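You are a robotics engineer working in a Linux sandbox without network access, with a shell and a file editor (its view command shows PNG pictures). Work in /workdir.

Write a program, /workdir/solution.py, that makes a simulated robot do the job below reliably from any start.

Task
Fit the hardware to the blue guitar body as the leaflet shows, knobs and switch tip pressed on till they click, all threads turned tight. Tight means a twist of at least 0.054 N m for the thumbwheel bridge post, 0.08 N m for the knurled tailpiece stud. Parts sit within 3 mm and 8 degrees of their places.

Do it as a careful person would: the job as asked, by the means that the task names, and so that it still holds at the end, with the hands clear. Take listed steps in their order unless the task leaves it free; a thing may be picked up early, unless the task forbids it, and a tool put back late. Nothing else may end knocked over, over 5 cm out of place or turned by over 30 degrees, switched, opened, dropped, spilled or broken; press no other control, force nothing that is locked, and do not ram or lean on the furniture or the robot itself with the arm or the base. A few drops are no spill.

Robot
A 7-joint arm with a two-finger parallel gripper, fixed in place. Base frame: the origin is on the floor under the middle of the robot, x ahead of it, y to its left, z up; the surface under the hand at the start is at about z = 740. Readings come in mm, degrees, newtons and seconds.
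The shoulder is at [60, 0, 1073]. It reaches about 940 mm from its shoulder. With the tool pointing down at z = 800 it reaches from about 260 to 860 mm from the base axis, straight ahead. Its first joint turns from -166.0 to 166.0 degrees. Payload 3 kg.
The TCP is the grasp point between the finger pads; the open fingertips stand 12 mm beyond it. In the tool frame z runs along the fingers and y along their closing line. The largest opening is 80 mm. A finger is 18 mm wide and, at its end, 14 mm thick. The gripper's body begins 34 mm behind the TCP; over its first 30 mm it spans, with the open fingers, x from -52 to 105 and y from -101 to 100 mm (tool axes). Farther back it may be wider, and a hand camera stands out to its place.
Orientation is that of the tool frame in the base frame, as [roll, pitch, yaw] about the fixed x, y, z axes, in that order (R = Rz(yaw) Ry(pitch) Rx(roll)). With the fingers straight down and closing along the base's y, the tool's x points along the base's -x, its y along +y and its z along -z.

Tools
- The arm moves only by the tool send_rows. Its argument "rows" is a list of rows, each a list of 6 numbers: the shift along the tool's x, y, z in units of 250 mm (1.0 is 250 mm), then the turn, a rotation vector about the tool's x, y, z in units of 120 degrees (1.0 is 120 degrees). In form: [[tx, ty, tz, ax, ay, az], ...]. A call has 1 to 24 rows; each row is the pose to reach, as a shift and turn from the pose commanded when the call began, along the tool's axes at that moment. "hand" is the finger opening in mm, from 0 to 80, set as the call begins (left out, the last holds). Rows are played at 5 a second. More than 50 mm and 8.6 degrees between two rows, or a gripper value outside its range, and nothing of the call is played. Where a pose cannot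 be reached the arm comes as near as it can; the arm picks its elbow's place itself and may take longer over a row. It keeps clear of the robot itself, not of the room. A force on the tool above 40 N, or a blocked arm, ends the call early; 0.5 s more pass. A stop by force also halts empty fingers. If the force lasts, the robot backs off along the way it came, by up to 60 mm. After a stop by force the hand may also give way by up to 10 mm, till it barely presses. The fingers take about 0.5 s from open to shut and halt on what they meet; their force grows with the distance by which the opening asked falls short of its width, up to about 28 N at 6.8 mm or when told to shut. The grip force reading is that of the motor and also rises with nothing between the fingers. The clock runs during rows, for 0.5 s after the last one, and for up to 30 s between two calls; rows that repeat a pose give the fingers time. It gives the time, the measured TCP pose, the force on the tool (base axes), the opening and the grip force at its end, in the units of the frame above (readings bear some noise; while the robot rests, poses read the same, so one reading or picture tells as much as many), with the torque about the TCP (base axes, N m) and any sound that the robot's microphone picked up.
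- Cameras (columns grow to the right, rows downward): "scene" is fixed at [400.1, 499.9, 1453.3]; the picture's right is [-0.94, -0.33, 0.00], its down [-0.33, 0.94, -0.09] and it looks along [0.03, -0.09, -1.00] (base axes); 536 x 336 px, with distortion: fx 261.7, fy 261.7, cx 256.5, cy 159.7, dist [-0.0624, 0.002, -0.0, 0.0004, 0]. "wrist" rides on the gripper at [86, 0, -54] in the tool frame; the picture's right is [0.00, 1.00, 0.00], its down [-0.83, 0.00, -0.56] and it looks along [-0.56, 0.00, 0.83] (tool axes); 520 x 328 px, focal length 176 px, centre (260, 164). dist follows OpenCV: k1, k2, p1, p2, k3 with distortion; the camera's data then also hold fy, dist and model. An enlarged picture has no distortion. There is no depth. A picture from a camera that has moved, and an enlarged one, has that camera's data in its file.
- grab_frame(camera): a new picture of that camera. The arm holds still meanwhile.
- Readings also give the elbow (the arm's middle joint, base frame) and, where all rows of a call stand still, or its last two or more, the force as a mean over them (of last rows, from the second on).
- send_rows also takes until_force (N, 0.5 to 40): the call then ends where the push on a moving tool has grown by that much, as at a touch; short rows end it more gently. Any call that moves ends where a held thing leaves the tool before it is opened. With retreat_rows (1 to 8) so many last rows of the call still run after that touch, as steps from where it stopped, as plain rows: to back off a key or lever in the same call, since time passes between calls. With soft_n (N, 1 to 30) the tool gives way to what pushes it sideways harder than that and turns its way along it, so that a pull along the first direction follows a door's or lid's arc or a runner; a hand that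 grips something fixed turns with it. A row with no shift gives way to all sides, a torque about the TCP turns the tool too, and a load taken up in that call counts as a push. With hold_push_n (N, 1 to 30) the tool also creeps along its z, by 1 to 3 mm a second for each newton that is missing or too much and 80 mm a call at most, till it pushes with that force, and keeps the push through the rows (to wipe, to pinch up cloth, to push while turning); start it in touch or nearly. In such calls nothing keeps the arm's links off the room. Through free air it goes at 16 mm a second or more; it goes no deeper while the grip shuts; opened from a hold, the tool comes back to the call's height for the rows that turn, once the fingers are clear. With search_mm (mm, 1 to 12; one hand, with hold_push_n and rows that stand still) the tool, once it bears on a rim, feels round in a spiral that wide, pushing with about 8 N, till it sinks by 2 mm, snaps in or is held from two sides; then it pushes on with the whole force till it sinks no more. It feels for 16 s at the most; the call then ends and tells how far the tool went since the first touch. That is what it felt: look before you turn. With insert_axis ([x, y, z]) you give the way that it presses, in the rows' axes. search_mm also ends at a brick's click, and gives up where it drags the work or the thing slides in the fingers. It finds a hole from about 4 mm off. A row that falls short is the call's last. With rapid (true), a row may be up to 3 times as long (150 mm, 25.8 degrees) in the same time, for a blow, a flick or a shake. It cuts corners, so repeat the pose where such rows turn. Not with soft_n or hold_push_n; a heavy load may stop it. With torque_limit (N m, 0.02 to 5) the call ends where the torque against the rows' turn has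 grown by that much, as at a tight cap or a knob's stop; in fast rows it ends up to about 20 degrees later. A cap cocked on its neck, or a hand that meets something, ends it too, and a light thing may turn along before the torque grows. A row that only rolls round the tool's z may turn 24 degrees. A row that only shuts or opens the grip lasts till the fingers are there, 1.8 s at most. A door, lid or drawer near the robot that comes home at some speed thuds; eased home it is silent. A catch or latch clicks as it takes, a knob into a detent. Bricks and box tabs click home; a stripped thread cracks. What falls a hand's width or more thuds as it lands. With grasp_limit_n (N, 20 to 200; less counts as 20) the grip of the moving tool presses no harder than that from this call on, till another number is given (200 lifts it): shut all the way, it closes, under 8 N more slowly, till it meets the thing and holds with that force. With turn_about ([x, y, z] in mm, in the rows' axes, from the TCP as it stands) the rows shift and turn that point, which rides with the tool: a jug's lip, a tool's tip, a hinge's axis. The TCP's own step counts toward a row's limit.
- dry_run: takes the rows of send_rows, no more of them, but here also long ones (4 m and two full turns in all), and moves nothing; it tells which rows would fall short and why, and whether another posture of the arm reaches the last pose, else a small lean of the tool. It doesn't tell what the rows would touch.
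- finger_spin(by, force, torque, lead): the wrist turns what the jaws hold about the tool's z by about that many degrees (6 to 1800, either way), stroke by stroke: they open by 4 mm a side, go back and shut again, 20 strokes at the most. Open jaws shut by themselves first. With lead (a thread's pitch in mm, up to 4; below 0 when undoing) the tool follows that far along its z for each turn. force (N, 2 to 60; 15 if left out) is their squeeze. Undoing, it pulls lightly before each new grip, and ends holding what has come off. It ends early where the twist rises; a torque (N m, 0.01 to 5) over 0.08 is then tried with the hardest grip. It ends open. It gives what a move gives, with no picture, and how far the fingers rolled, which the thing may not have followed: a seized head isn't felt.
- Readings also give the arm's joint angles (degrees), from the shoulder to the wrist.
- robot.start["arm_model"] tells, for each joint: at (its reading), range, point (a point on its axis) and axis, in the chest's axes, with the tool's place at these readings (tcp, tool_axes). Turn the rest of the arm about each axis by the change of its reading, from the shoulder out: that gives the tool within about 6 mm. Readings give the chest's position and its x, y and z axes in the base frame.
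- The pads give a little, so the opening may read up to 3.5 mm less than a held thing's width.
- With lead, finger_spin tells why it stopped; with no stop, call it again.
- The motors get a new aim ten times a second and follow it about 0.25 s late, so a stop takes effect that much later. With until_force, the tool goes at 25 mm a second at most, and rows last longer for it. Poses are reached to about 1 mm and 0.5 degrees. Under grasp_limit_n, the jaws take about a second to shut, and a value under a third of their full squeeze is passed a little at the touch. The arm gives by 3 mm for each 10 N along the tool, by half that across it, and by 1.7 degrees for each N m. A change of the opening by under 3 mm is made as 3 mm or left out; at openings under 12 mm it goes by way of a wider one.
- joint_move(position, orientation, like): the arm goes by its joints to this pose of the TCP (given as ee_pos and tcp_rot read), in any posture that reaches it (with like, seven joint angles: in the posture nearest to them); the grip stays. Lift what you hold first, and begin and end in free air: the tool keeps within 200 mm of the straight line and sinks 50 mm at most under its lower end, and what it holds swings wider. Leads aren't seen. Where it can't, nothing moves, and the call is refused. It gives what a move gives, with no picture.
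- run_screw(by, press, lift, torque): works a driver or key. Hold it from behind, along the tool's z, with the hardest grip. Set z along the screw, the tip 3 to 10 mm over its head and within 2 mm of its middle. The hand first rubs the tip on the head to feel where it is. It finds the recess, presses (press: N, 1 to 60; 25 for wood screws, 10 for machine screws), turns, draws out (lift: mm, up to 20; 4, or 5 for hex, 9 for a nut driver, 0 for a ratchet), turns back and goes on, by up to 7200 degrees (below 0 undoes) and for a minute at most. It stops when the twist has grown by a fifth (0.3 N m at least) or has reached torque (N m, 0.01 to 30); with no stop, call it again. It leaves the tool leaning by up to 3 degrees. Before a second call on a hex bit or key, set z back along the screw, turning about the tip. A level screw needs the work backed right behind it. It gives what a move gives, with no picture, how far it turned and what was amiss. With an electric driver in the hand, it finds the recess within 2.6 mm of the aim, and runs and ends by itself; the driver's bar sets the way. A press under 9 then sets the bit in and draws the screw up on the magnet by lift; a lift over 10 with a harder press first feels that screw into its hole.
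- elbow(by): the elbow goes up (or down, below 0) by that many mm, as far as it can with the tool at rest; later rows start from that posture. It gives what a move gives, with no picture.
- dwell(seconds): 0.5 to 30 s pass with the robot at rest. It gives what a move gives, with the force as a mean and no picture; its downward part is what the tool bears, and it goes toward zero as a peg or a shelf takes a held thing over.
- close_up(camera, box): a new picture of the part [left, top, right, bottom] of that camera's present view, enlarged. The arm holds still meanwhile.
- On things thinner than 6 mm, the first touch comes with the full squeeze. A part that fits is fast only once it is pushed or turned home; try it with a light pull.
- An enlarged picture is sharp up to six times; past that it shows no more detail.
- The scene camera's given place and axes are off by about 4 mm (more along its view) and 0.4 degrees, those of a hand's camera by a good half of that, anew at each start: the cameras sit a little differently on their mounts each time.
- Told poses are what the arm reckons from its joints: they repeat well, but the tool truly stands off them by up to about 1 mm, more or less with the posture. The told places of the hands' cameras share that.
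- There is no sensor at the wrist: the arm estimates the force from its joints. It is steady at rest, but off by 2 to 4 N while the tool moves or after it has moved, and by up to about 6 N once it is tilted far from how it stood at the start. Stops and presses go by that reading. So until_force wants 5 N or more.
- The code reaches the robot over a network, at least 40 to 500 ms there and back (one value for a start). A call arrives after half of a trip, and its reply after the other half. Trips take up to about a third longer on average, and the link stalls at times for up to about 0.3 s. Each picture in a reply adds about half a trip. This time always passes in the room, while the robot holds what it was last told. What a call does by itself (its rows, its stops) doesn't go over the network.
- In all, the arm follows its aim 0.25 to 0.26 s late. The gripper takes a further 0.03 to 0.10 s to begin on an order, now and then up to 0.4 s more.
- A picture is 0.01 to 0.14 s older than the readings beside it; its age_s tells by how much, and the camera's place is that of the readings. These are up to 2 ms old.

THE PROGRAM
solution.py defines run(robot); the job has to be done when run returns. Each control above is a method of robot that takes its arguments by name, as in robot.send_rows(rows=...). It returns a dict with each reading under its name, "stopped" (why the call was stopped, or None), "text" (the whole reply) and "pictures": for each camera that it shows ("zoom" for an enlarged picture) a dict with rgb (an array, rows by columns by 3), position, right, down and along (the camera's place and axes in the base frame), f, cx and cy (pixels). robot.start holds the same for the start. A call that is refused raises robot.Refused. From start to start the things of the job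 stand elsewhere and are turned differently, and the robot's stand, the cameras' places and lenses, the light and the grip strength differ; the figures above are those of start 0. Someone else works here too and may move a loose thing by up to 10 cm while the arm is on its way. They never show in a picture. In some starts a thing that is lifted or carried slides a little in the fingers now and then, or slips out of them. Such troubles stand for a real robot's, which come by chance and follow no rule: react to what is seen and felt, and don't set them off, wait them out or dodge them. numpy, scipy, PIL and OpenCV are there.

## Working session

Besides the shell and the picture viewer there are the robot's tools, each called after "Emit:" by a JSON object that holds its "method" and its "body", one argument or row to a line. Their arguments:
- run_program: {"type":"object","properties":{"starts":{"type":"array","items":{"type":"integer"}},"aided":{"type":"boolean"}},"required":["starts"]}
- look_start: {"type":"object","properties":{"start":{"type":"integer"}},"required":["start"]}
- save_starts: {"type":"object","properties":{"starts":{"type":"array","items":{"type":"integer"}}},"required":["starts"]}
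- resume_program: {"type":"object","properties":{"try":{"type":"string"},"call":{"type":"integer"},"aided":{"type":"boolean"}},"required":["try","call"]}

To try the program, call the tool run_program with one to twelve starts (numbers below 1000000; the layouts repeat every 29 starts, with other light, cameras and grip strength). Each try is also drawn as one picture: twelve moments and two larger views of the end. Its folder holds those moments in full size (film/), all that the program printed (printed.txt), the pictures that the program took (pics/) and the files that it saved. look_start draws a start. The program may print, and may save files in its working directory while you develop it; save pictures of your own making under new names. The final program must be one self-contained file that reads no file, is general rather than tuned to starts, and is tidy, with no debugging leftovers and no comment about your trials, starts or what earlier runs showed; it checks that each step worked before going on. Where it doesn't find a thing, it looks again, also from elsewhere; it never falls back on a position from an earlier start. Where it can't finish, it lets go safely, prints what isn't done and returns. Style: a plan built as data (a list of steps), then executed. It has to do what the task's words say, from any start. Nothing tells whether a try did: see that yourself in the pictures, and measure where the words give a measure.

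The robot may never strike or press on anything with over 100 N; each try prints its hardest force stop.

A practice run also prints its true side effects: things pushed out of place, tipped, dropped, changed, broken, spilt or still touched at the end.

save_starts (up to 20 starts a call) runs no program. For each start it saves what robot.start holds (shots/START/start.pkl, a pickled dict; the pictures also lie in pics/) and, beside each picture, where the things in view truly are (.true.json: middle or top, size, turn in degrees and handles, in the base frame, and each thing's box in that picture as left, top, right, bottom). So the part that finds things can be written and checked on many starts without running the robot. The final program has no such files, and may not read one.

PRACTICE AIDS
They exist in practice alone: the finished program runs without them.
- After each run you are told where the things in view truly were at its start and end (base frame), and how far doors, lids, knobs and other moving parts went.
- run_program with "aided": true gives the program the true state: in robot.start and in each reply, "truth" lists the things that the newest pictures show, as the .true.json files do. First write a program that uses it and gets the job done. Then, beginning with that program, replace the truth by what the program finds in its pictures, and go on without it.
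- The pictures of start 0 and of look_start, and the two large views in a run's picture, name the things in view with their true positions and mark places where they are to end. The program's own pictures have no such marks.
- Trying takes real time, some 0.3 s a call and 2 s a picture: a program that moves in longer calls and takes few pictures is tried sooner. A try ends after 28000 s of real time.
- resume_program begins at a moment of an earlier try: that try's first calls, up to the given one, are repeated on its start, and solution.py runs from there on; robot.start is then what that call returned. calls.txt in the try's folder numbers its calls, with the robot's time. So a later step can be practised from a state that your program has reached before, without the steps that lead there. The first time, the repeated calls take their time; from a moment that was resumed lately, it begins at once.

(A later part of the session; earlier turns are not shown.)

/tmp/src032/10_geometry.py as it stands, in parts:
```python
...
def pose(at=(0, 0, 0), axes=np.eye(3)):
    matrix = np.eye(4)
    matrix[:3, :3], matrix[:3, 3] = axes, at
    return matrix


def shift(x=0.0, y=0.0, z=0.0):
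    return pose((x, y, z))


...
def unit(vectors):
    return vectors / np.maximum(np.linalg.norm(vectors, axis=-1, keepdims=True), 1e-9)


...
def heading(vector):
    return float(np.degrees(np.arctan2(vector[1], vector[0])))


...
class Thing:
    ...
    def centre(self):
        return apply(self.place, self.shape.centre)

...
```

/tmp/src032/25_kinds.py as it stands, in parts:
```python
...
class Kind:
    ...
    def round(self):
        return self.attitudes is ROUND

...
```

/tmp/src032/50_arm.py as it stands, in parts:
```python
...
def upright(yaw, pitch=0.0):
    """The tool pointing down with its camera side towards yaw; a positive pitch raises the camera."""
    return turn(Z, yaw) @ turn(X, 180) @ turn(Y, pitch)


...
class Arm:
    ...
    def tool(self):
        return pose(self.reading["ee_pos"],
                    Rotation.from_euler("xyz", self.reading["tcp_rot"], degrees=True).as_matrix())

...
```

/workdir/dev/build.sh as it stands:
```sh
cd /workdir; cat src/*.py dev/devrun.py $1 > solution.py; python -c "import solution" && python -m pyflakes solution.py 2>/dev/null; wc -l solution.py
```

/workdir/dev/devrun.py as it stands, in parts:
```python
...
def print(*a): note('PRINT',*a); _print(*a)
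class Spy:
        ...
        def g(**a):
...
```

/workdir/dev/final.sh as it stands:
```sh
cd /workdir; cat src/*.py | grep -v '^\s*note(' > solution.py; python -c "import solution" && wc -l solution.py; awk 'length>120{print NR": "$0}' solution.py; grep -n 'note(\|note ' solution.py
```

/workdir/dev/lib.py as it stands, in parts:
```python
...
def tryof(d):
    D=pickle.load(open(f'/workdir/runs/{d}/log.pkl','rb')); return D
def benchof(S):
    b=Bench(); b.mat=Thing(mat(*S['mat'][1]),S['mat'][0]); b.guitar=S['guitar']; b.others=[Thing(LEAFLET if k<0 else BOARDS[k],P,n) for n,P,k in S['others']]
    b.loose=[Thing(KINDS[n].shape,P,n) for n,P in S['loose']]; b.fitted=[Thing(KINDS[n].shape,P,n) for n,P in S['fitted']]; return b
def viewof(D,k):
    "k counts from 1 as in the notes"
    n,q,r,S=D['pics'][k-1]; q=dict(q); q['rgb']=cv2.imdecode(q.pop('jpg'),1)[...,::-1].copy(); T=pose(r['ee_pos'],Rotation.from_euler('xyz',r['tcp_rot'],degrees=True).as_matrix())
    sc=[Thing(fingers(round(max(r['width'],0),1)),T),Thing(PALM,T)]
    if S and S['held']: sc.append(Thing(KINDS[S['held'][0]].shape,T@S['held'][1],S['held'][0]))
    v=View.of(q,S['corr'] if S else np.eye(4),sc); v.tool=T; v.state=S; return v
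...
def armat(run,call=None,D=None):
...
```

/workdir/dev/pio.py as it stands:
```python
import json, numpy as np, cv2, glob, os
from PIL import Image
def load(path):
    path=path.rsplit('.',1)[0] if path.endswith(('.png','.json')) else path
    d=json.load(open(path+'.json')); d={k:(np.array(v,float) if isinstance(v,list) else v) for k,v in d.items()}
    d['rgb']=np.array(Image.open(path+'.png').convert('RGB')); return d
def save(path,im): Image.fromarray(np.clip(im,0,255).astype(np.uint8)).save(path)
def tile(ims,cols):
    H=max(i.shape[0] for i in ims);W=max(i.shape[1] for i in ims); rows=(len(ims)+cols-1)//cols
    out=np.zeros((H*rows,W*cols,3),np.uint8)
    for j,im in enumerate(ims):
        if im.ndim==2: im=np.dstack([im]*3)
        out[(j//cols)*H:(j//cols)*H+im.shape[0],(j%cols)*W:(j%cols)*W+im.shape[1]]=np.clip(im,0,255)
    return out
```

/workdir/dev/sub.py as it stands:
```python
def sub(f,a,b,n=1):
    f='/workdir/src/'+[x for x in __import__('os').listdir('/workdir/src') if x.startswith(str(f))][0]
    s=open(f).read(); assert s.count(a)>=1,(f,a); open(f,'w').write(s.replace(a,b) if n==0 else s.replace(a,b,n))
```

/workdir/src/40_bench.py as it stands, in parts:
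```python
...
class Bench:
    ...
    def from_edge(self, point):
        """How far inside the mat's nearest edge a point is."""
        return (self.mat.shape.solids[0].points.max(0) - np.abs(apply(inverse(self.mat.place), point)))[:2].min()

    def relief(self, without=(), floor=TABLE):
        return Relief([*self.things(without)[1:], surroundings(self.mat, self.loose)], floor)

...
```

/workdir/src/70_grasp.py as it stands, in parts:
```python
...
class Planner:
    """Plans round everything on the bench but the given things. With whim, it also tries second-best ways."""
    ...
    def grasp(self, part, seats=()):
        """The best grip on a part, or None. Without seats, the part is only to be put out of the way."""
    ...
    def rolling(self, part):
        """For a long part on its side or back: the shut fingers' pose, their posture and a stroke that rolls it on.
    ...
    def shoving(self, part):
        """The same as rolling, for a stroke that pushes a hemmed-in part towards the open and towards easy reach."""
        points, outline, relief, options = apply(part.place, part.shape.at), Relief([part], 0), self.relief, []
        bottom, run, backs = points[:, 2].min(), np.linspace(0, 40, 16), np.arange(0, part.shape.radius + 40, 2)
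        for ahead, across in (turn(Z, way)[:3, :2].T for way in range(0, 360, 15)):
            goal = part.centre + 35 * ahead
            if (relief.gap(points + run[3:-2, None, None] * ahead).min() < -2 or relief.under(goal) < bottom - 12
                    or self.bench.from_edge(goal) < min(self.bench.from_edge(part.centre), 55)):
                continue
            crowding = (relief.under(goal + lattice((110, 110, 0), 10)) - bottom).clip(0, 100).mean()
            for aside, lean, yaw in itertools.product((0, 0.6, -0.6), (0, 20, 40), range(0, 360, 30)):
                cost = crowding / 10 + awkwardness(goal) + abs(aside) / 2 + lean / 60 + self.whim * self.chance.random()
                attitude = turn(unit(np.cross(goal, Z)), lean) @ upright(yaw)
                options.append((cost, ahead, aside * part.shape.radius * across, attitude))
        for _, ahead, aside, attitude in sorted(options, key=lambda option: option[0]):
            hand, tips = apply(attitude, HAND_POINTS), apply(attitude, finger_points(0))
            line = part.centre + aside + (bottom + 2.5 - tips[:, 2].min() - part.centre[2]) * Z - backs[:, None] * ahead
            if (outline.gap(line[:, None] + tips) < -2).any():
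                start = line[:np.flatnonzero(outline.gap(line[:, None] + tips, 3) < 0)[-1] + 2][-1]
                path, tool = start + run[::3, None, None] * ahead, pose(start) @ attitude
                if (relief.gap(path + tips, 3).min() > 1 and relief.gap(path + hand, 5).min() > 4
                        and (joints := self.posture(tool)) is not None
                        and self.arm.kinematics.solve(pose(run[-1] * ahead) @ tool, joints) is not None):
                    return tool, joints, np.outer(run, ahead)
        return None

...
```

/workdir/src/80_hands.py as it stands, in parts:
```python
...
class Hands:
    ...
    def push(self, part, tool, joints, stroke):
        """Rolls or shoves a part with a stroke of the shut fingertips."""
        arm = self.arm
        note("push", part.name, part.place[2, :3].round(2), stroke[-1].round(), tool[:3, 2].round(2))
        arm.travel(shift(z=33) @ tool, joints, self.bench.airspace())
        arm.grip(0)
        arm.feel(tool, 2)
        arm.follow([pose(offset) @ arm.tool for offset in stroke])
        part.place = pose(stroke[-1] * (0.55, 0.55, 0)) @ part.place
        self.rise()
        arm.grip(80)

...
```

```bash
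cd /workdir; for s in 55 12; do grep -v "found\|measured\|camera" runs/033_start$s/notes.txt | cut -c1-190; done
```

```text
#83 p22 t142 inspect tailpiece ([358.8 775.6 749.9] 93 [0.56 0.57 0.94])
#83 p22 t142 push tailpiece [-1 -0.01 -0.04] [35 -20 0] [0.16 0.3 -0.94]
#98 p24 t181 inspect tailpiece None
#98 p24 t181 PRINT The tailpiece is not where it was.
#106 p26 t191 register [-0.07 0.17 0.38] 1121 1651
#106 p26 t191 confirm tailpiece [1.3 0.2 -6.1] [-1.3 0.5 -0.7] 68 620
#127 p31 t224 inspect tailpiece ([432.1 832.5 750] 90 [0.5 0.68 1.11])
#134 p33 t236 inspect bridge ([424.5 683.3 754] 11 [0.71 0.51 1.1])
#140 p35 t250 inspect black knob ([307.2 760.8 752.5] 85 [0.31 0.73 0.96])
#140 p35 t250 pick black knob 85 w 24.8 (0 0 7) 38.8 cost 0.6 tool [-0.09 -0 -1] held [-1 0 -0] [7.1 -0 8.3] park 90
#145 p36 t261 glance [0.3 -0.3 0] 128 145
#155 p37 t276 grip [1.2 -0.4 0.7] [-0 2.6 -0.1] (0.77 0.74)
#169 p39 t293 inspect tailpiece ([432 832.8 749] 90 [0.57 0.68 1.17])
#176 p41 t303 inspect bridge ([424.6 683.1 754.1] 11 [0.72 0.51 1.11])
#176 p41 t303 PRINT Trouble: there is no way to grip the tailpiece.
#196 p45 t334 inspect tailpiece ([432.2 832.8 749.7] 90 [0.51 0.68 1.11])
#203 p47 t344 inspect bridge ([424.6 683.1 754.1] 11 [0.73 0.51 1.13])
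#203 p47 t344 PRINT Trouble: there is no way to grip the tailpiece.
#223 p51 t376 inspect tailpiece ([432.2 832.5 750.1] 90 [0.5 0.66 1.06])
#230 p53 t386 inspect bridge ([424.6 683.3 754] 11 [0.72 0.5 1.08])
#230 p53 t386 PRINT Trouble: there is no way to grip the tailpiece.
#248 p57 t416 inspect bridge ([424.4 683.3 754.4] 11 [0.73 0.46 1.03])
#248 p57 t416 push bridge [0.09 0.17 0.98] [-28 28 0] [0.17 0.3 -0.94]
#264 p59 t450 inspect bridge ([422.6 687.8 753.2] 25 [0.74 0.53 1.12])
#264 p59 t450 shoved bridge True [-2 5 -1] [14 -11 -1]
#271 p61 t458 inspect ring ([789.7 224.3 752.1] 0 [0.77 0.69 1.39])
#271 p61 t458 push ring [0 0 1] [-10 -39 0] [0 -0 -1]
#289 p63 t496 inspect ring ([781.9 192.9 752.2] 0 [0.74 0.68 1.1])
#289 p63 t496 shoved ring True [-8 -31 0] [-2 -10 0]
#296 p65 t504 inspect black humbucker ([758.9 92.5 763.7] 0 [0.86 0.46 1.27])
#296 p65 t504 push black humbucker [-0 -0 1] [-39 -10 0] [0 -0 -1]
#311 p67 t529 inspect black humbucker ([724 84.9 764] 0 [0.81 0.46 1.23])
#311 p67 t529 shoved black humbucker True [-35 -8 0] [-14 -2 0]
#319 p69 t542 inspect gold knob ([157.1 575.1 756.4] 0 [0.9 0.71 1.78])
#319 p69 t542 push gold knob [0 -0 1] [10 -39 0] [0 -0 -1]
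#334 p71 t565 inspect gold knob ([173.6 545.7 756.2] 0 [0.88 0.57 1.48])
#334 p71 t565 shoved gold knob True [17 -29 -0] [11 -8 -0]
#342 p73 t574 inspect post ([338.7 615.9 761.4] 0 [0.73 0.8 1.79])
#342 p73 t574 push post [-0 0 1] [-35 20 0] [0 -0 -1]
#356 p75 t596 inspect post ([309.2 633.6 755.6] 130 [0.34 0.5 0.75])
#364 p77 t610 inspect post ([306.9 635.6 758.3] 49 [0.24 0.53 0.72])
#364 p77 t610 shoved post True [-32 20 -3] [-13 9 -3]
#372 p79 t621 inspect tip ([727 25 757.6] 1 [0.78 0.72 1.59])
#372 p79 t621 push tip [0.01 -0.01 1] [-40 0 0] [0 -0 -1]
#386 p81 t642 inspect tip ([691.2 24.9 757.6] 0 [0.86 0.82 1.86])
#386 p81 t642 shoved tip True [-36 -0 0] [-14 -0 0]
#387 p81 t647 END cpu 167 rss 426
#77 p22 t127 inspect tailpiece ([497.5 352.1 762.4] 0 [0.77 0.62 1.49])
#77 p22 t127 pick tailpiece 0 w 17.7 (0 0 5) 31.7 cost 0 tool [-0 -0 -1] held [0 0 -1] [0 -0 14.5] park None
#82 p23 t134 glance [-0.2 -0.3 0] 254 433
#86 p23 t141 fetched
#92 p24 t150 grip [0.3 -0.1 -0.1] [-0 -0.1 0.1] (0.6 0.6)
#103 p26 t164 inspect bridge ([541.7 261.4 754.8] 0 [0.63 0.52 1.12])
#103 p26 t164 push bridge [0 0 1] [40 0 0] [0 -0 -1]
#117 p28 t188 inspect bridge ([562.6 243.4 751.9] 13 [0.6 0.61 1.19])
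#117 p28 t188 shoved bridge True [21 -18 -3] [-1 -18 -3]
#125 p30 t199 inspect ring ([520.4 -276.2 751.5] 0 [0.96 0.75 1.7])
#125 p30 t199 push ring [0 0 1] [20 -35 0] [0 -0 -1]
#139 p32 t223 inspect ring ([529.4 -308.7 751.6] 0 [0.98 0.76 1.7])
#139 p32 t223 shoved ring True [9 -33 0] [-2 -13 0]
#148 p34 t238 inspect black humbucker ([402.1 -399.6 763.2] 0 [0.8 0.56 1.43])
#148 p34 t238 push black humbucker [-0 0 1] [-10 -39 0] [0 -0 -1]
#166 p36 t277 inspect black humbucker ([396.4 -434.9 759.2] 8 [0.71 0.56 1.26])
#166 p36 t277 shoved black humbucker True [-6 -35 -4] [-0 -14 -4]
#174 p38 t290 inspect gold knob ([468.4 292.4 755.9] 0 [0.81 0.72 1.62])
#174 p38 t290 push gold knob [0 -0 1] [-20 35 0] [0 -0 -1]
#189 p40 t319 inspect gold knob ([451.9 322 756.1] 1 [0.83 0.79 1.74])
#189 p40 t319 shoved gold knob True [-17 30 0] [-6 11 0]
#196 p42 t326 inspect post ([334.6 404.3 760.7] 0 [0.86 0.81 1.94])
#196 p42 t326 push post [-0 -0 1] [20 -35 0] [0 -0 -1]
#210 p44 t349 inspect post ([353.2 378.6 756.8] 90 [0.34 0.65 1.1])
#210 p44 t349 shoved post True [19 -26 -4] [8 -7 -4]
#219 p46 t361 inspect tip ([292.4 -421 748] 0 [0.69 0.82 1.77])
#219 p46 t361 push tip [-0 0 1] [35 -20 0] [0 -0 -1]
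#234 p48 t388 inspect tip None
#234 p48 t388 shoved tip False [19 -11 0] [0 0 0]
#235 p48 t392 END cpu 64 rss 302
```

```bash
cd /workdir; cat > /tmp/p4.py <<'EOF'
exec(open('/workdir/dev/sub.py').read())
sub(70,'''itertools.product((0, 0.6, -0.6), (0, 20, 40), range(0, 360, 30)):''','''itertools.product((0, 0.5, -0.5, 0.85, -0.85), (0, 20, 35, 48), range(0, 360, 30)):''')
sub(70,'''lean) @ upright(yaw)
                options''','''lean) @ upright(heading(goal) + yaw)
                options''')
sub(80,'''        part.place = pose(stroke[-1] * (0.55, 0.55, 0)) @ part.place
''','''        way = stroke[-1] * (1, 1, 0)
        part.place = pose(way - 9.5 * unit(way)) @ part.place
''')
EOF
python /tmp/p4.py; cat > /tmp/t3.py <<'EOF'
exec(open('/workdir/dev/lib.py').read())
D=tryof('033_start55'); v=viewof(D,39); b=benchof(v.state); arm=armat('033_start55',169,D)
p=[q for q in b.loose if q.name=='tailpiece'][0]; print(p.centre.round(),p.place[:3,:3].round(2),b.from_edge(p.centre))
r=b.relief(); m=r.widened[0]/10-740; x0,y0=np.int32(p.centre[:2]-r.ORIGIN); im=np.uint8(np.clip(np.sqrt(m[x0-300:x0+300,y0-300:y0+200].clip(0))*22,0,255)).T[::-1]
save('/tmp/o.png',np.hstack([np.dstack([im]*3),cv2.resize(viewof(D,30).rgb,(790,500))]))
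seats=b.guitar@np.array([shift(-95.5,0,1.6)])
for it in range(3):
    P=Planner(arm,b,[p]); t=time.time(); R=P.rolling(p); g=P.grasp(p,seats); print('roll',R is not None,'grasp',g and (g.hold.at,g.tool[:3,2].round(2)),round(time.time()-t,1))
    if g: break
    t=time.time(); S=P.shoving(p); print(round(time.time()-t,1), S and (S[0][:3,3].round(), (S[0][:3,3]-p.centre).round(), S[0][:3,2].round(2),S[0][:3,0].round(2), S[1].round(), S[2][-1].round()))
    if not S: break
    p.place=pose(S[2][-1]*0.85)@p.place
EOF
OMP_NUM_THREADS=1 python /tmp/t3.py
```

```text
[432. 833. 750.] [[ 0.   -0.5   0.86]
 [-0.    0.86  0.5 ]
 [-1.   -0.01  0.  ]] 68.39977098097972
roll False grasp None 0.3
2.2 None
```

View /tmp/o.png

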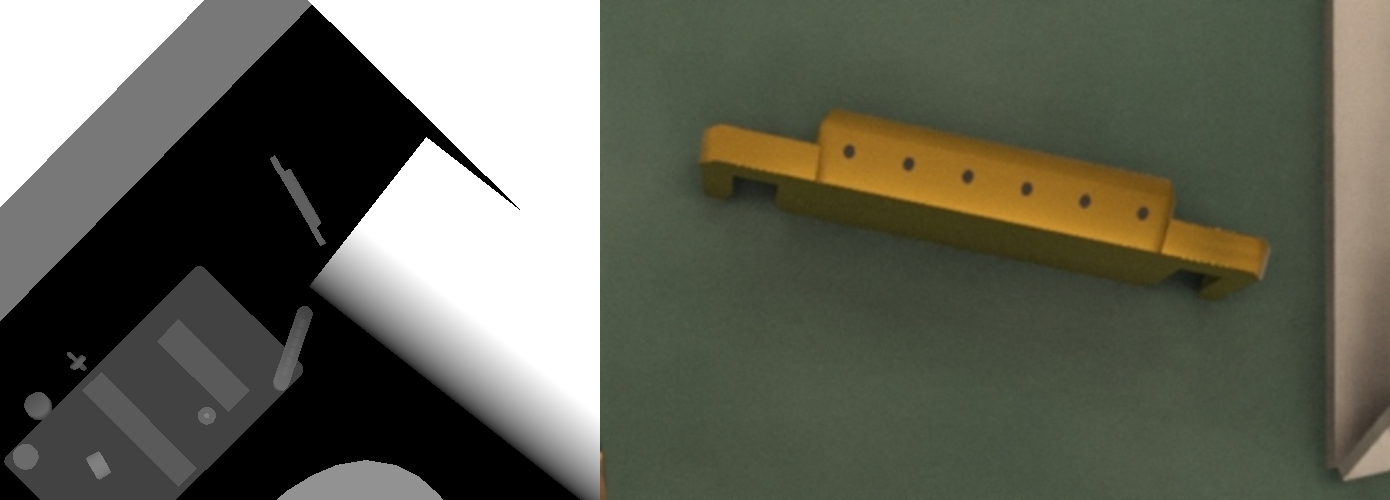

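```bash
cd /workdir; sh dev/final.sh; cat /tmp/unused.py | head -20; python /tmp/unused.py; python -m pyflakes solution.py
```

```text
2644 solution.py
import ast,re,glob,collections
src=''.join(open(f).read() for f in sorted(glob.glob('/workdir/src/*.py')))
src=re.sub(r'(?m)^\s*note\(.*\n','',src)
t=ast.parse(src); words=collections.Counter(re.findall(r'\w+',src))
for n in ast.walk(t):
    if isinstance(n,(ast.FunctionDef,ast.ClassDef)) and words[n.name]<2: print('unused def',n.name)
    if isinstance(n,ast.FunctionDef):
        loads={x.id for x in ast.walk(n) if isinstance(x,ast.Name) and isinstance(x.ctx,ast.Load)}
        for x in ast.walk(n):
            if isinstance(x,ast.Name) and isinstance(x.ctx,ast.Store) and x.id not in loads and x.id!='_': print('unused var',n.name,x.id)
        for a in n.args.args:
            if a.arg not in loads and a.arg not in('self','cls'): print('unused arg',n.name,a.arg)
for n in t.body:
    if isinstance(n,ast.Assign):
        for x in ast.walk(n):
            if isinstance(x,ast.Name) and isinstance(x.ctx,ast.Store) and words[x.id]<2: print('unused const',x.id)
    if isinstance(n,(ast.Import,ast.ImportFrom)):
        for a in n.names:
            if words[(a.asname or a.name)]<2: print('unused import',a.name)
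python3.13: No module named pyflakes
```

```bash
cd /workdir; cp solution.py /tmp/final033.py; sh dev/build.sh; cat dev/sum.sh
```

```text
2713 solution.py
#!/bin/sh
# sum.sh RUN : one line per start with steps reached and troubles
for d in $(ls -d /workdir/runs/$1_start* | sort -V); do
 echo "== ${d##*/} $(grep -E 'END' $d/notes.txt) stops40: $(grep -c 'passed its limit' $d/mycalls.txt)"
 awk '/STEP/{s=$5} /PRINT|CRASH/{n=$1" "$2; $1=$2=$3=$4=""; printf "  %s s%s%s\n", n, s, $0}' $d/notes.txt | sed 's/  */ /g; s/Trouble: //' | cut -c1-130 | head -${2:-12}
done
```

Emit:
{"method": "run_program", "body": {
  "starts": [29,59,89,119,150,180]
}}

```text
start 29: the program ran to its end; ended at 1605 s after 989 calls; force stops 0; side effects: none; picture: runs/034_start29/film.png
truly, at the start (base frame, mm): blue guitar body middle [457.0, 379.0, 771.0], turned -44.0 degrees; cream humbucker middle [638.0, 144.0, 763.0], turned -45.0 degrees; pickup ring middle [719.0, 226.0, 752.0], turned -45.0 degrees; black humbucker middle [708.0, 111.0, 763.0], turned 26.0 degrees; pickup ring middle [814.0, 160.0, 752.0], turned -171.0 degrees; guitar bridge middle [353.0, 666.0, 746.0], turned 177.0 degrees; gold tailpiece middle [232.0, 738.0, 755.0], turned -142.0 degrees; switch washer middle [590.0, 88.0, 758.0], turned -45.0 degrees; thumbwheel bridge post middle [172.0, 455.0, 752.0], turned 23.0 degrees; knurled tailpiece stud middle [232.0, 646.0, 761.0], turned -58.0 degrees; thumbwheel bridge post middle [238.0, 575.0, 758.0], turned 71.0 degrees; knurled tailpiece stud middle [118.0, 513.0, 761.0], turned -52.0 degrees; black tone knob middle [190.0, 509.0, 756.0], turned 28.0 degrees; gold volume knob middle [93.0, 611.0, 756.0], turned -37.0 degrees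; black tone knob middle [155.0, 570.0, 756.0], turned -120.0 degrees; bridge parts board middle [194.0, 613.0, 748.0], turned -46.0 degrees
truly, at the end (base frame, mm): blue guitar body middle [457.0, 378.0, 771.0], turned -44.0 degrees; cream humbucker middle [523.0, 319.0, 780.0], turned -44.0 degrees; pickup ring middle [455.0, 384.0, 787.0], turned -44.0 degrees; black humbucker middle [455.0, 384.0, 780.0], turned 136.0 degrees; pickup ring middle [524.0, 319.0, 787.0], turned 136.0 degrees; guitar bridge middle [424.0, 414.0, 795.0], turned 136.0 degrees; gold tailpiece middle [389.0, 446.0, 792.0], turned -44.0 degrees; switch washer middle [623.0, 350.0, 785.0], turned -22.0 degrees; thumbwheel bridge post middle [450.0, 440.0, 789.0], turned -86.0 degrees; knurled tailpiece stud middle [361.0, 417.0, 787.0], turned 42.0 degrees; thumbwheel bridge post middle [398.0, 387.0, 789.0], turned -87.0 degrees; knurled tailpiece stud middle [418.0, 476.0, 787.0], turned 69.0 degrees; gold volume knob middle [369.0, 353.0, 793.0], turned 147.0 degrees; black tone knob middle [317.0, 403.0, 793.0], turned 9.0 degrees; gold volume knob middle [322.0, 336.0, 793.0], turned -74.0 degrees; black tone knob middle [273.0, 389.0, 793.0], turned -133.0 degrees
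All the hardware is fitted.

start 59: the program ran to its end; ended at 1653 s after 1041 calls; force stops 0; side effects: none; picture: runs/034_start59/film.png
truly, at the start (base frame, mm): blue guitar body middle [385.0, 444.0, 771.0], turned -45.0 degrees; cream humbucker middle [567.0, 215.0, 763.0], turned -45.0 degrees; pickup ring middle [648.0, 317.0, 752.0], turned -54.0 degrees; black humbucker middle [730.0, 205.0, 760.0], turned 155.0 degrees; pickup ring middle [571.0, 75.0, 749.0], turned 83.0 degrees; guitar bridge middle [170.0, 622.0, 755.0], turned 42.0 degrees; gold tailpiece middle [233.0, 713.0, 763.0], turned 32.0 degrees; switch washer middle [520.0, 159.0, 758.0], turned -45.0 degrees; gold volume knob middle [32.0, 655.0, 756.0], turned -58.0 degrees; black tone knob middle [71.0, 620.0, 756.0], turned -60.0 degrees; black tone knob middle [119.0, 541.0, 747.0], turned -47.0 degrees; switch tip middle [651.0, 129.0, 748.0], turned -23.0 degrees; pickup parts board middle [617.0, 214.0, 750.0], turned -45.0 degrees
truly, at the end (base frame, mm): blue guitar body middle [383.0, 444.0, 771.0], turned -45.0 degrees; cream humbucker middle [448.0, 384.0, 780.0], turned -45.0 degrees; pickup ring middle [381.0, 449.0, 787.0], turned -45.0 degrees; black humbucker middle [381.0, 450.0, 780.0], turned 135.0 degrees; pickup ring middle [449.0, 384.0, 787.0], turned 135.0 degrees; guitar bridge middle [350.0, 479.0, 795.0], turned -45.0 degrees; gold tailpiece middle [317.0, 513.0, 792.0], turned -45.0 degrees; switch washer middle [548.0, 414.0, 785.0], turned -7.0 degrees; thumbwheel bridge post middle [377.0, 506.0, 789.0], turned -129.0 degrees; knurled tailpiece stud middle [345.0, 542.0, 787.0], turned 116.0 degrees; thumbwheel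 bridge post middle [325.0, 453.0, 789.0], turned -79.0 degrees; knurled tailpiece stud middle [288.0, 484.0, 787.0], turned 59.0 degrees; gold volume knob middle [248.0, 404.0, 793.0], turned -86.0 degrees; black tone knob middle [243.0, 470.0, 793.0], turned -85.0 degrees; gold volume knob middle [294.0, 420.0, 793.0], turned -70.0 degrees; black tone knob middle [199.0, 457.0, 793.0], turned -93.0 degrees
All the hardware is fitted.

start 89: the program ran to its end; ended at 1691 s after 1055 calls; force stops 0; side effects: none; picture: runs/034_start89/film.png
truly, at the start (base frame, mm): blue guitar body middle [424.0, 406.0, 771.0], turned -42.0 degrees; cream humbucker middle [558.0, 137.0, 763.0], turned -44.0 degrees; pickup ring middle [638.0, 220.0, 752.0], turned -44.0 degrees; black humbucker middle [661.0, 75.0, 762.0], turned -55.0 degrees; pickup ring middle [757.0, 184.0, 750.0], turned -140.0 degrees; guitar bridge middle [169.0, 642.0, 760.0], turned 84.0 degrees; gold tailpiece middle [213.0, 758.0, 754.0], turned -31.0 degrees; switch washer middle [512.0, 80.0, 758.0], turned -44.0 degrees; thumbwheel bridge post middle [21.0, 593.0, 761.0], turned -1.0 degrees; knurled tailpiece stud middle [201.0, 523.0, 752.0], turned -34.0 degrees; thumbwheel bridge post middle [265.0, 640.0, 761.0], turned -106.0 degrees; knurled tailpiece stud middle [-6.0, 563.0, 752.0], turned 41.0 degrees; gold volume knob middle [41.0, 557.0, 756.0], turned -45.0 degrees; black tone knob middle [113.0, 460.0, 752.0], turned 51.0 degrees; gold volume knob middle [74.0, 590.0, 756.0], turned -45.0 degrees; black tone knob middle [114.0, 707.0, 752.0], turned 100.0 degrees
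truly, at the end (base frame, mm): blue guitar body middle [422.0, 406.0, 771.0], turned -41.0 degrees; cream humbucker middle [490.0, 350.0, 780.0], turned -41.0 degrees; pickup ring middle [420.0, 411.0, 787.0], turned -41.0 degrees; black humbucker middle [420.0, 412.0, 780.0], turned -41.0 degrees; pickup ring middle [490.0, 350.0, 787.0], turned -41.0 degrees; guitar bridge middle [387.0, 440.0, 795.0], turned -41.0 degrees; gold tailpiece middle [351.0, 471.0, 792.0], turned -41.0 degrees; switch washer middle [589.0, 385.0, 785.0], turned -19.0 degrees; thumbwheel bridge post middle [363.0, 412.0, 789.0], turned 53.0 degrees; knurled tailpiece stud middle [324.0, 440.0, 787.0], turned 102.0 degrees; thumbwheel bridge post middle [412.0, 467.0, 789.0], turned 114.0 degrees; knurled tailpiece stud middle [378.0, 502.0, 787.0], turned 52.0 degrees; gold volume knob middle [335.0, 376.0, 793.0], turned -85.0 degrees; gold volume knob middle [289.0, 358.0, 793.0], turned -77.0 degrees; switch tip middle [588.0, 385.0, 801.0], turned -84.0 degrees; bridge parts board middle [144.0, 617.0, 748.0], turned -45.0 degrees
All the hardware is fitted.

start 119: the program ran to its end; ended at 1517 s after 938 calls; force stops 0; side effects: none; picture: runs/034_start119/film.png
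truly, at the start (base frame, mm): blue guitar body middle [377.0, 359.0, 771.0], turned 133.0 degrees; cream humbucker middle [532.0, 109.0, 763.0], turned -45.0 degrees; pickup ring middle [613.0, 190.0, 752.0], turned -45.0 degrees; black humbucker middle [583.0, 58.0, 763.0], turned -45.0 degrees; pickup ring middle [700.0, 154.0, 752.0], turned 42.0 degrees; guitar bridge middle [226.0, 614.0, 759.0], turned 111.0 degrees; gold tailpiece middle [106.0, 697.0, 756.0], turned 62.0 degrees; switch washer middle [484.0, 53.0, 758.0], turned -45.0 degrees; thumbwheel bridge post middle [86.0, 606.0, 761.0], turned 38.0 degrees; knurled tailpiece stud middle [75.0, 558.0, 761.0], turned -172.0 degrees; thumbwheel bridge post middle [140.0, 610.0, 761.0], turned 164.0 degrees; knurled tailpiece stud middle [-27.0, 522.0, 761.0], turned 113.0 degrees; gold volume knob middle [24.0, 487.0, 756.0], turned 76.0 degrees; black tone knob middle [174.0, 697.0, 756.0], turned -68.0 degrees; gold volume knob middle [85.0, 512.0, 756.0], turned 134.0 degrees; black tone knob middle [28.0, 586.0, 756.0], turned 177.0 degrees
truly, at the end (base frame, mm): blue guitar body middle [376.0, 358.0, 771.0], turned 133.0 degrees; cream humbucker middle [314.0, 423.0, 780.0], turned -48.0 degrees; pickup ring middle [314.0, 423.0, 787.0], turned -48.0 degrees; black humbucker middle [378.0, 352.0, 780.0], turned -47.0 degrees; pickup ring middle [378.0, 353.0, 787.0], turned 132.0 degrees; guitar bridge middle [407.0, 321.0, 795.0], turned 133.0 degrees; gold tailpiece middle [439.0, 286.0, 792.0], turned 133.0 degrees; switch washer middle [212.0, 397.0, 785.0], turned 20.0 degrees; thumbwheel bridge post middle [380.0, 296.0, 789.0], turned 38.0 degrees; knurled tailpiece stud middle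 [470.0, 314.0, 787.0], turned 171.0 degrees; thumbwheel bridge post middle [434.0, 346.0, 789.0], turned 122.0 degrees; knurled tailpiece stud middle [409.0, 258.0, 787.0], turned -53.0 degrees; gold volume knob middle [513.0, 392.0, 793.0], turned 29.0 degrees; black tone knob middle [515.0, 325.0, 793.0], turned -111.0 degrees; gold volume knob middle [466.0, 378.0, 793.0], turned 84.0 degrees; black tone knob middle [559.0, 336.0, 793.0], turned 116.0 degrees
All the hardware is fitted.

start 150: the program ran to its end; ended at 1751 s after 1064 calls; force stops 0; side effects: none; picture: runs/034_start150/film.png
truly, at the start (base frame, mm): blue guitar body middle [448.0, 365.0, 771.0], turned 143.0 degrees; cream humbucker middle [638.0, 144.0, 763.0], turned -45.0 degrees; pickup ring middle [719.0, 226.0, 752.0], turned -45.0 degrees; black humbucker middle [720.0, 75.0, 763.0], turned -64.0 degrees; pickup ring middle [804.0, 170.0, 752.0], turned -87.0 degrees; guitar bridge middle [295.0, 639.0, 763.0], turned -57.0 degrees; gold tailpiece middle [248.0, 756.0, 755.0], turned -67.0 degrees; switch washer middle [591.0, 88.0, 758.0], turned -45.0 degrees; knurled tailpiece stud middle [186.0, 694.0, 761.0], turned -124.0 degrees; thumbwheel bridge post middle [58.0, 584.0, 752.0], turned 50.0 degrees; knurled tailpiece stud middle [206.0, 670.0, 761.0], turned 24.0 degrees; gold volume knob middle [118.0, 609.0, 756.0], turned 102.0 degrees; black tone knob middle [115.0, 504.0, 752.0], turned 132.0 degrees; gold volume knob middle [187.0, 465.0, 752.0], turned 40.0 degrees; black tone knob middle [187.0, 548.0, 756.0], turned -45.0 degrees
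truly, at the end (base frame, mm): blue guitar body middle [447.0, 365.0, 771.0], turned 143.0 degrees; cream humbucker middle [375.0, 417.0, 780.0], turned -37.0 degrees; pickup ring middle [375.0, 416.0, 787.0], turned -37.0 degrees; black humbucker middle [450.0, 360.0, 780.0], turned -37.0 degrees; pickup ring middle [450.0, 360.0, 787.0], turned -36.0 degrees; guitar bridge middle [485.0, 334.0, 795.0], turned 143.0 degrees; gold tailpiece middle [523.0, 306.0, 792.0], turned 143.0 degrees; switch washer middle [279.0, 372.0, 785.0], turned 0.0 degrees; thumbwheel bridge post middle [506.0, 364.0, 789.0], turned -62.0 degrees; knurled tailpiece stud middle [547.0, 338.0, 787.0], turned -42.0 degrees; thumbwheel bridge post middle [462.0, 305.0, 789.0], turned 168.0 degrees; knurled tailpiece stud middle [498.0, 273.0, 787.0], turned 121.0 degrees; gold volume knob middle [532.0, 401.0, 793.0], turned 55.0 degrees; black tone knob middle [631.0, 377.0, 793.0], turned 78.0 degrees; gold volume knob middle [576.0, 423.0, 793.0], turned 15.0 degrees; black tone knob middle [589.0, 358.0, 793.0], turned -88.0 degrees
Trouble: the black humbucker slipped out of the fingers.
The black humbucker is not where it was.
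All the hardware is fitted.

start 180: the program ran to its end; ended at 1676 s after 1030 calls; force stops 0; side effects: none; picture: runs/034_start180/film.png
truly, at the start (base frame, mm): blue guitar body middle [591.0, 385.0, 771.0], turned -50.0 degrees; cream humbucker middle [771.0, 111.0, 763.0], turned 47.0 degrees; pickup ring middle [825.0, 190.0, 752.0], turned -45.0 degrees; black humbucker middle [808.0, 22.0, 763.0], turned 76.0 degrees; pickup ring middle [677.0, 33.0, 752.0], turned 155.0 degrees; guitar bridge middle [402.0, 647.0, 761.0], turned 120.0 degrees; gold tailpiece middle [370.0, 683.0, 760.0], turned -51.0 degrees; switch washer middle [697.0, 53.0, 758.0], turned -45.0 degrees; thumbwheel bridge post middle [218.0, 471.0, 752.0], turned 137.0 degrees; knurled tailpiece stud middle [264.0, 565.0, 761.0], turned -13.0 degrees; thumbwheel bridge post middle [282.0, 511.0, 761.0], turned 33.0 degrees; knurled tailpiece stud middle [344.0, 720.0, 752.0], turned 169.0 degrees; gold volume knob middle [191.0, 554.0, 756.0], turned -5.0 degrees; black tone knob middle [230.0, 615.0, 751.0], turned 126.0 degrees; gold volume knob middle [312.0, 473.0, 756.0], turned 147.0 degrees; black tone knob middle [286.0, 639.0, 756.0], turned -53.0 degrees
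truly, at the end (base frame, mm): blue guitar body middle [590.0, 385.0, 771.0], turned -50.0 degrees; cream humbucker middle [650.0, 319.0, 780.0], turned 130.0 degrees; pickup ring middle [588.0, 391.0, 787.0], turned -49.0 degrees; black humbucker middle [588.0, 391.0, 780.0], turned 130.0 degrees; pickup ring middle [650.0, 319.0, 787.0], turned 130.0 degrees; guitar bridge middle [561.0, 424.0, 795.0], turned 130.0 degrees; gold tailpiece middle [530.0, 460.0, 792.0], turned -50.0 degrees; switch washer middle [752.0, 339.0, 785.0], turned -34.0 degrees; thumbwheel bridge post middle [589.0, 447.0, 789.0], turned -175.0 degrees; knurled tailpiece stud middle [499.0, 434.0, 787.0], turned -112.0 degrees; thumbwheel bridge post middle [533.0, 400.0, 789.0], turned 66.0 degrees; knurled tailpiece stud middle [561.0, 487.0, 787.0], turned 84.0 degrees; gold volume knob middle [452.0, 358.0, 793.0], turned -49.0 degrees; black tone knob middle [409.0, 415.0, 793.0], turned 61.0 degrees; gold volume knob middle [500.0, 369.0, 793.0], turned 119.0 degrees; black tone knob middle [453.0, 424.0, 793.0], turned -72.0 degrees
Trouble: the cream humbucker slipped out of the fingers.
The cream humbucker is not where it was.
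All the hardware is fitted.
```

```bash
cd /workdir; sh dev/sum.sh 034; grep -h -i "heard" runs/034_start*/notes.txt | sed 's/^[^h]*heard//' | sort | uniq -c; grep -h "twist" runs/034_start*/notes.txt | cut -d' ' -f4- | cut -c1-110 | sed 's/[0-9.]*$//' | sort | uniq -c; grep -h "confirm \(washer\|tip\)" runs/034_start*/notes.txt | cut -c1-100; tail -n 3 runs/034_start150/printed.txt
```

```text
== 034_start29 #989 p160 t1605 END cpu 111 rss 342 stops40: 0
 #989 p160 s15 All the hardware is fitted.
== 034_start59 #1041 p168 t1652 END cpu 116 rss 326 stops40: 0
 #1041 p168 s15 All the hardware is fitted.
== 034_start89 #1055 p171 t1690 END cpu 118 rss 356 stops40: 0
 #1055 p171 s15 All the hardware is fitted.
== 034_start119 #938 p156 t1517 END cpu 112 rss 313 stops40: 0
 #938 p156 s15 All the hardware is fitted.
== 034_start150 #1064 p174 t1751 END cpu 123 rss 342 stops40: 0
 #94 p23 s0 the black humbucker slipped out of the fingers.
 #94 p23 s0 The black humbucker is not where it was.
 #1064 p174 s15 All the hardware is fitted.
== 034_start180 #1030 p172 t1676 END cpu 126 rss 323 stops40: 0
 #131 p31 s1 the cream humbucker slipped out of the fingers.
 #131 p31 s1 The cream humbucker is not where it was.
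 #1030 p172 s15 All the hardware is fitted.
     30  snap
     24 twist the twist at the wrist rose to the torque asked for 
#868 p140 t1426 confirm washer [0.6 0.5 0.8] [-1.1 0.2 -0] 275 355
#910 p148 t1484 confirm tip [-0 0.1 -0.5] [0.6 0 0] 121 159
#993 p158 t1662 confirm washer [-0.2 0.6 0.2] [0.5 0.4 0] 282 360
#1035 p166 t1718 confirm tip [-0.1 0.1 -0.7] [-0.3 0.2 0] 123 158
#960 p156 t1586 confirm washer [0.4 -0.4 0.5] [-0.4 1 0] 276 354
#1002 p164 t1647 confirm tip [0 -0.1 -0.8] [-0.2 -0.2 0] 113 159
#918 p144 t1525 confirm washer [0.4 0.4 0.3] [0.5 0.5 -0] 280 359
#960 p152 t1574 confirm tip [-0.2 0 -0.7] [0.1 0.9 0] 109 159
#972 p152 t1574 confirm washer [0.1 -0.7 0.4] [-0.6 0.8 0] 288 354
#1013 p160 t1624 confirm tip [-0 -0.1 -0.7] [-0.5 0.6 0] 130 157
#984 p155 t1604 confirm washer [0.4 -0.2 0.3] [-0.9 1 -0] 296 369
#1026 p163 t1657 confirm tip [-0 -0.1 -0.6] [0.1 0.8 0] 129 158
Trouble: the black humbucker slipped out of the fingers.
The black humbucker is not where it was.
All the hardware is fitted.
```

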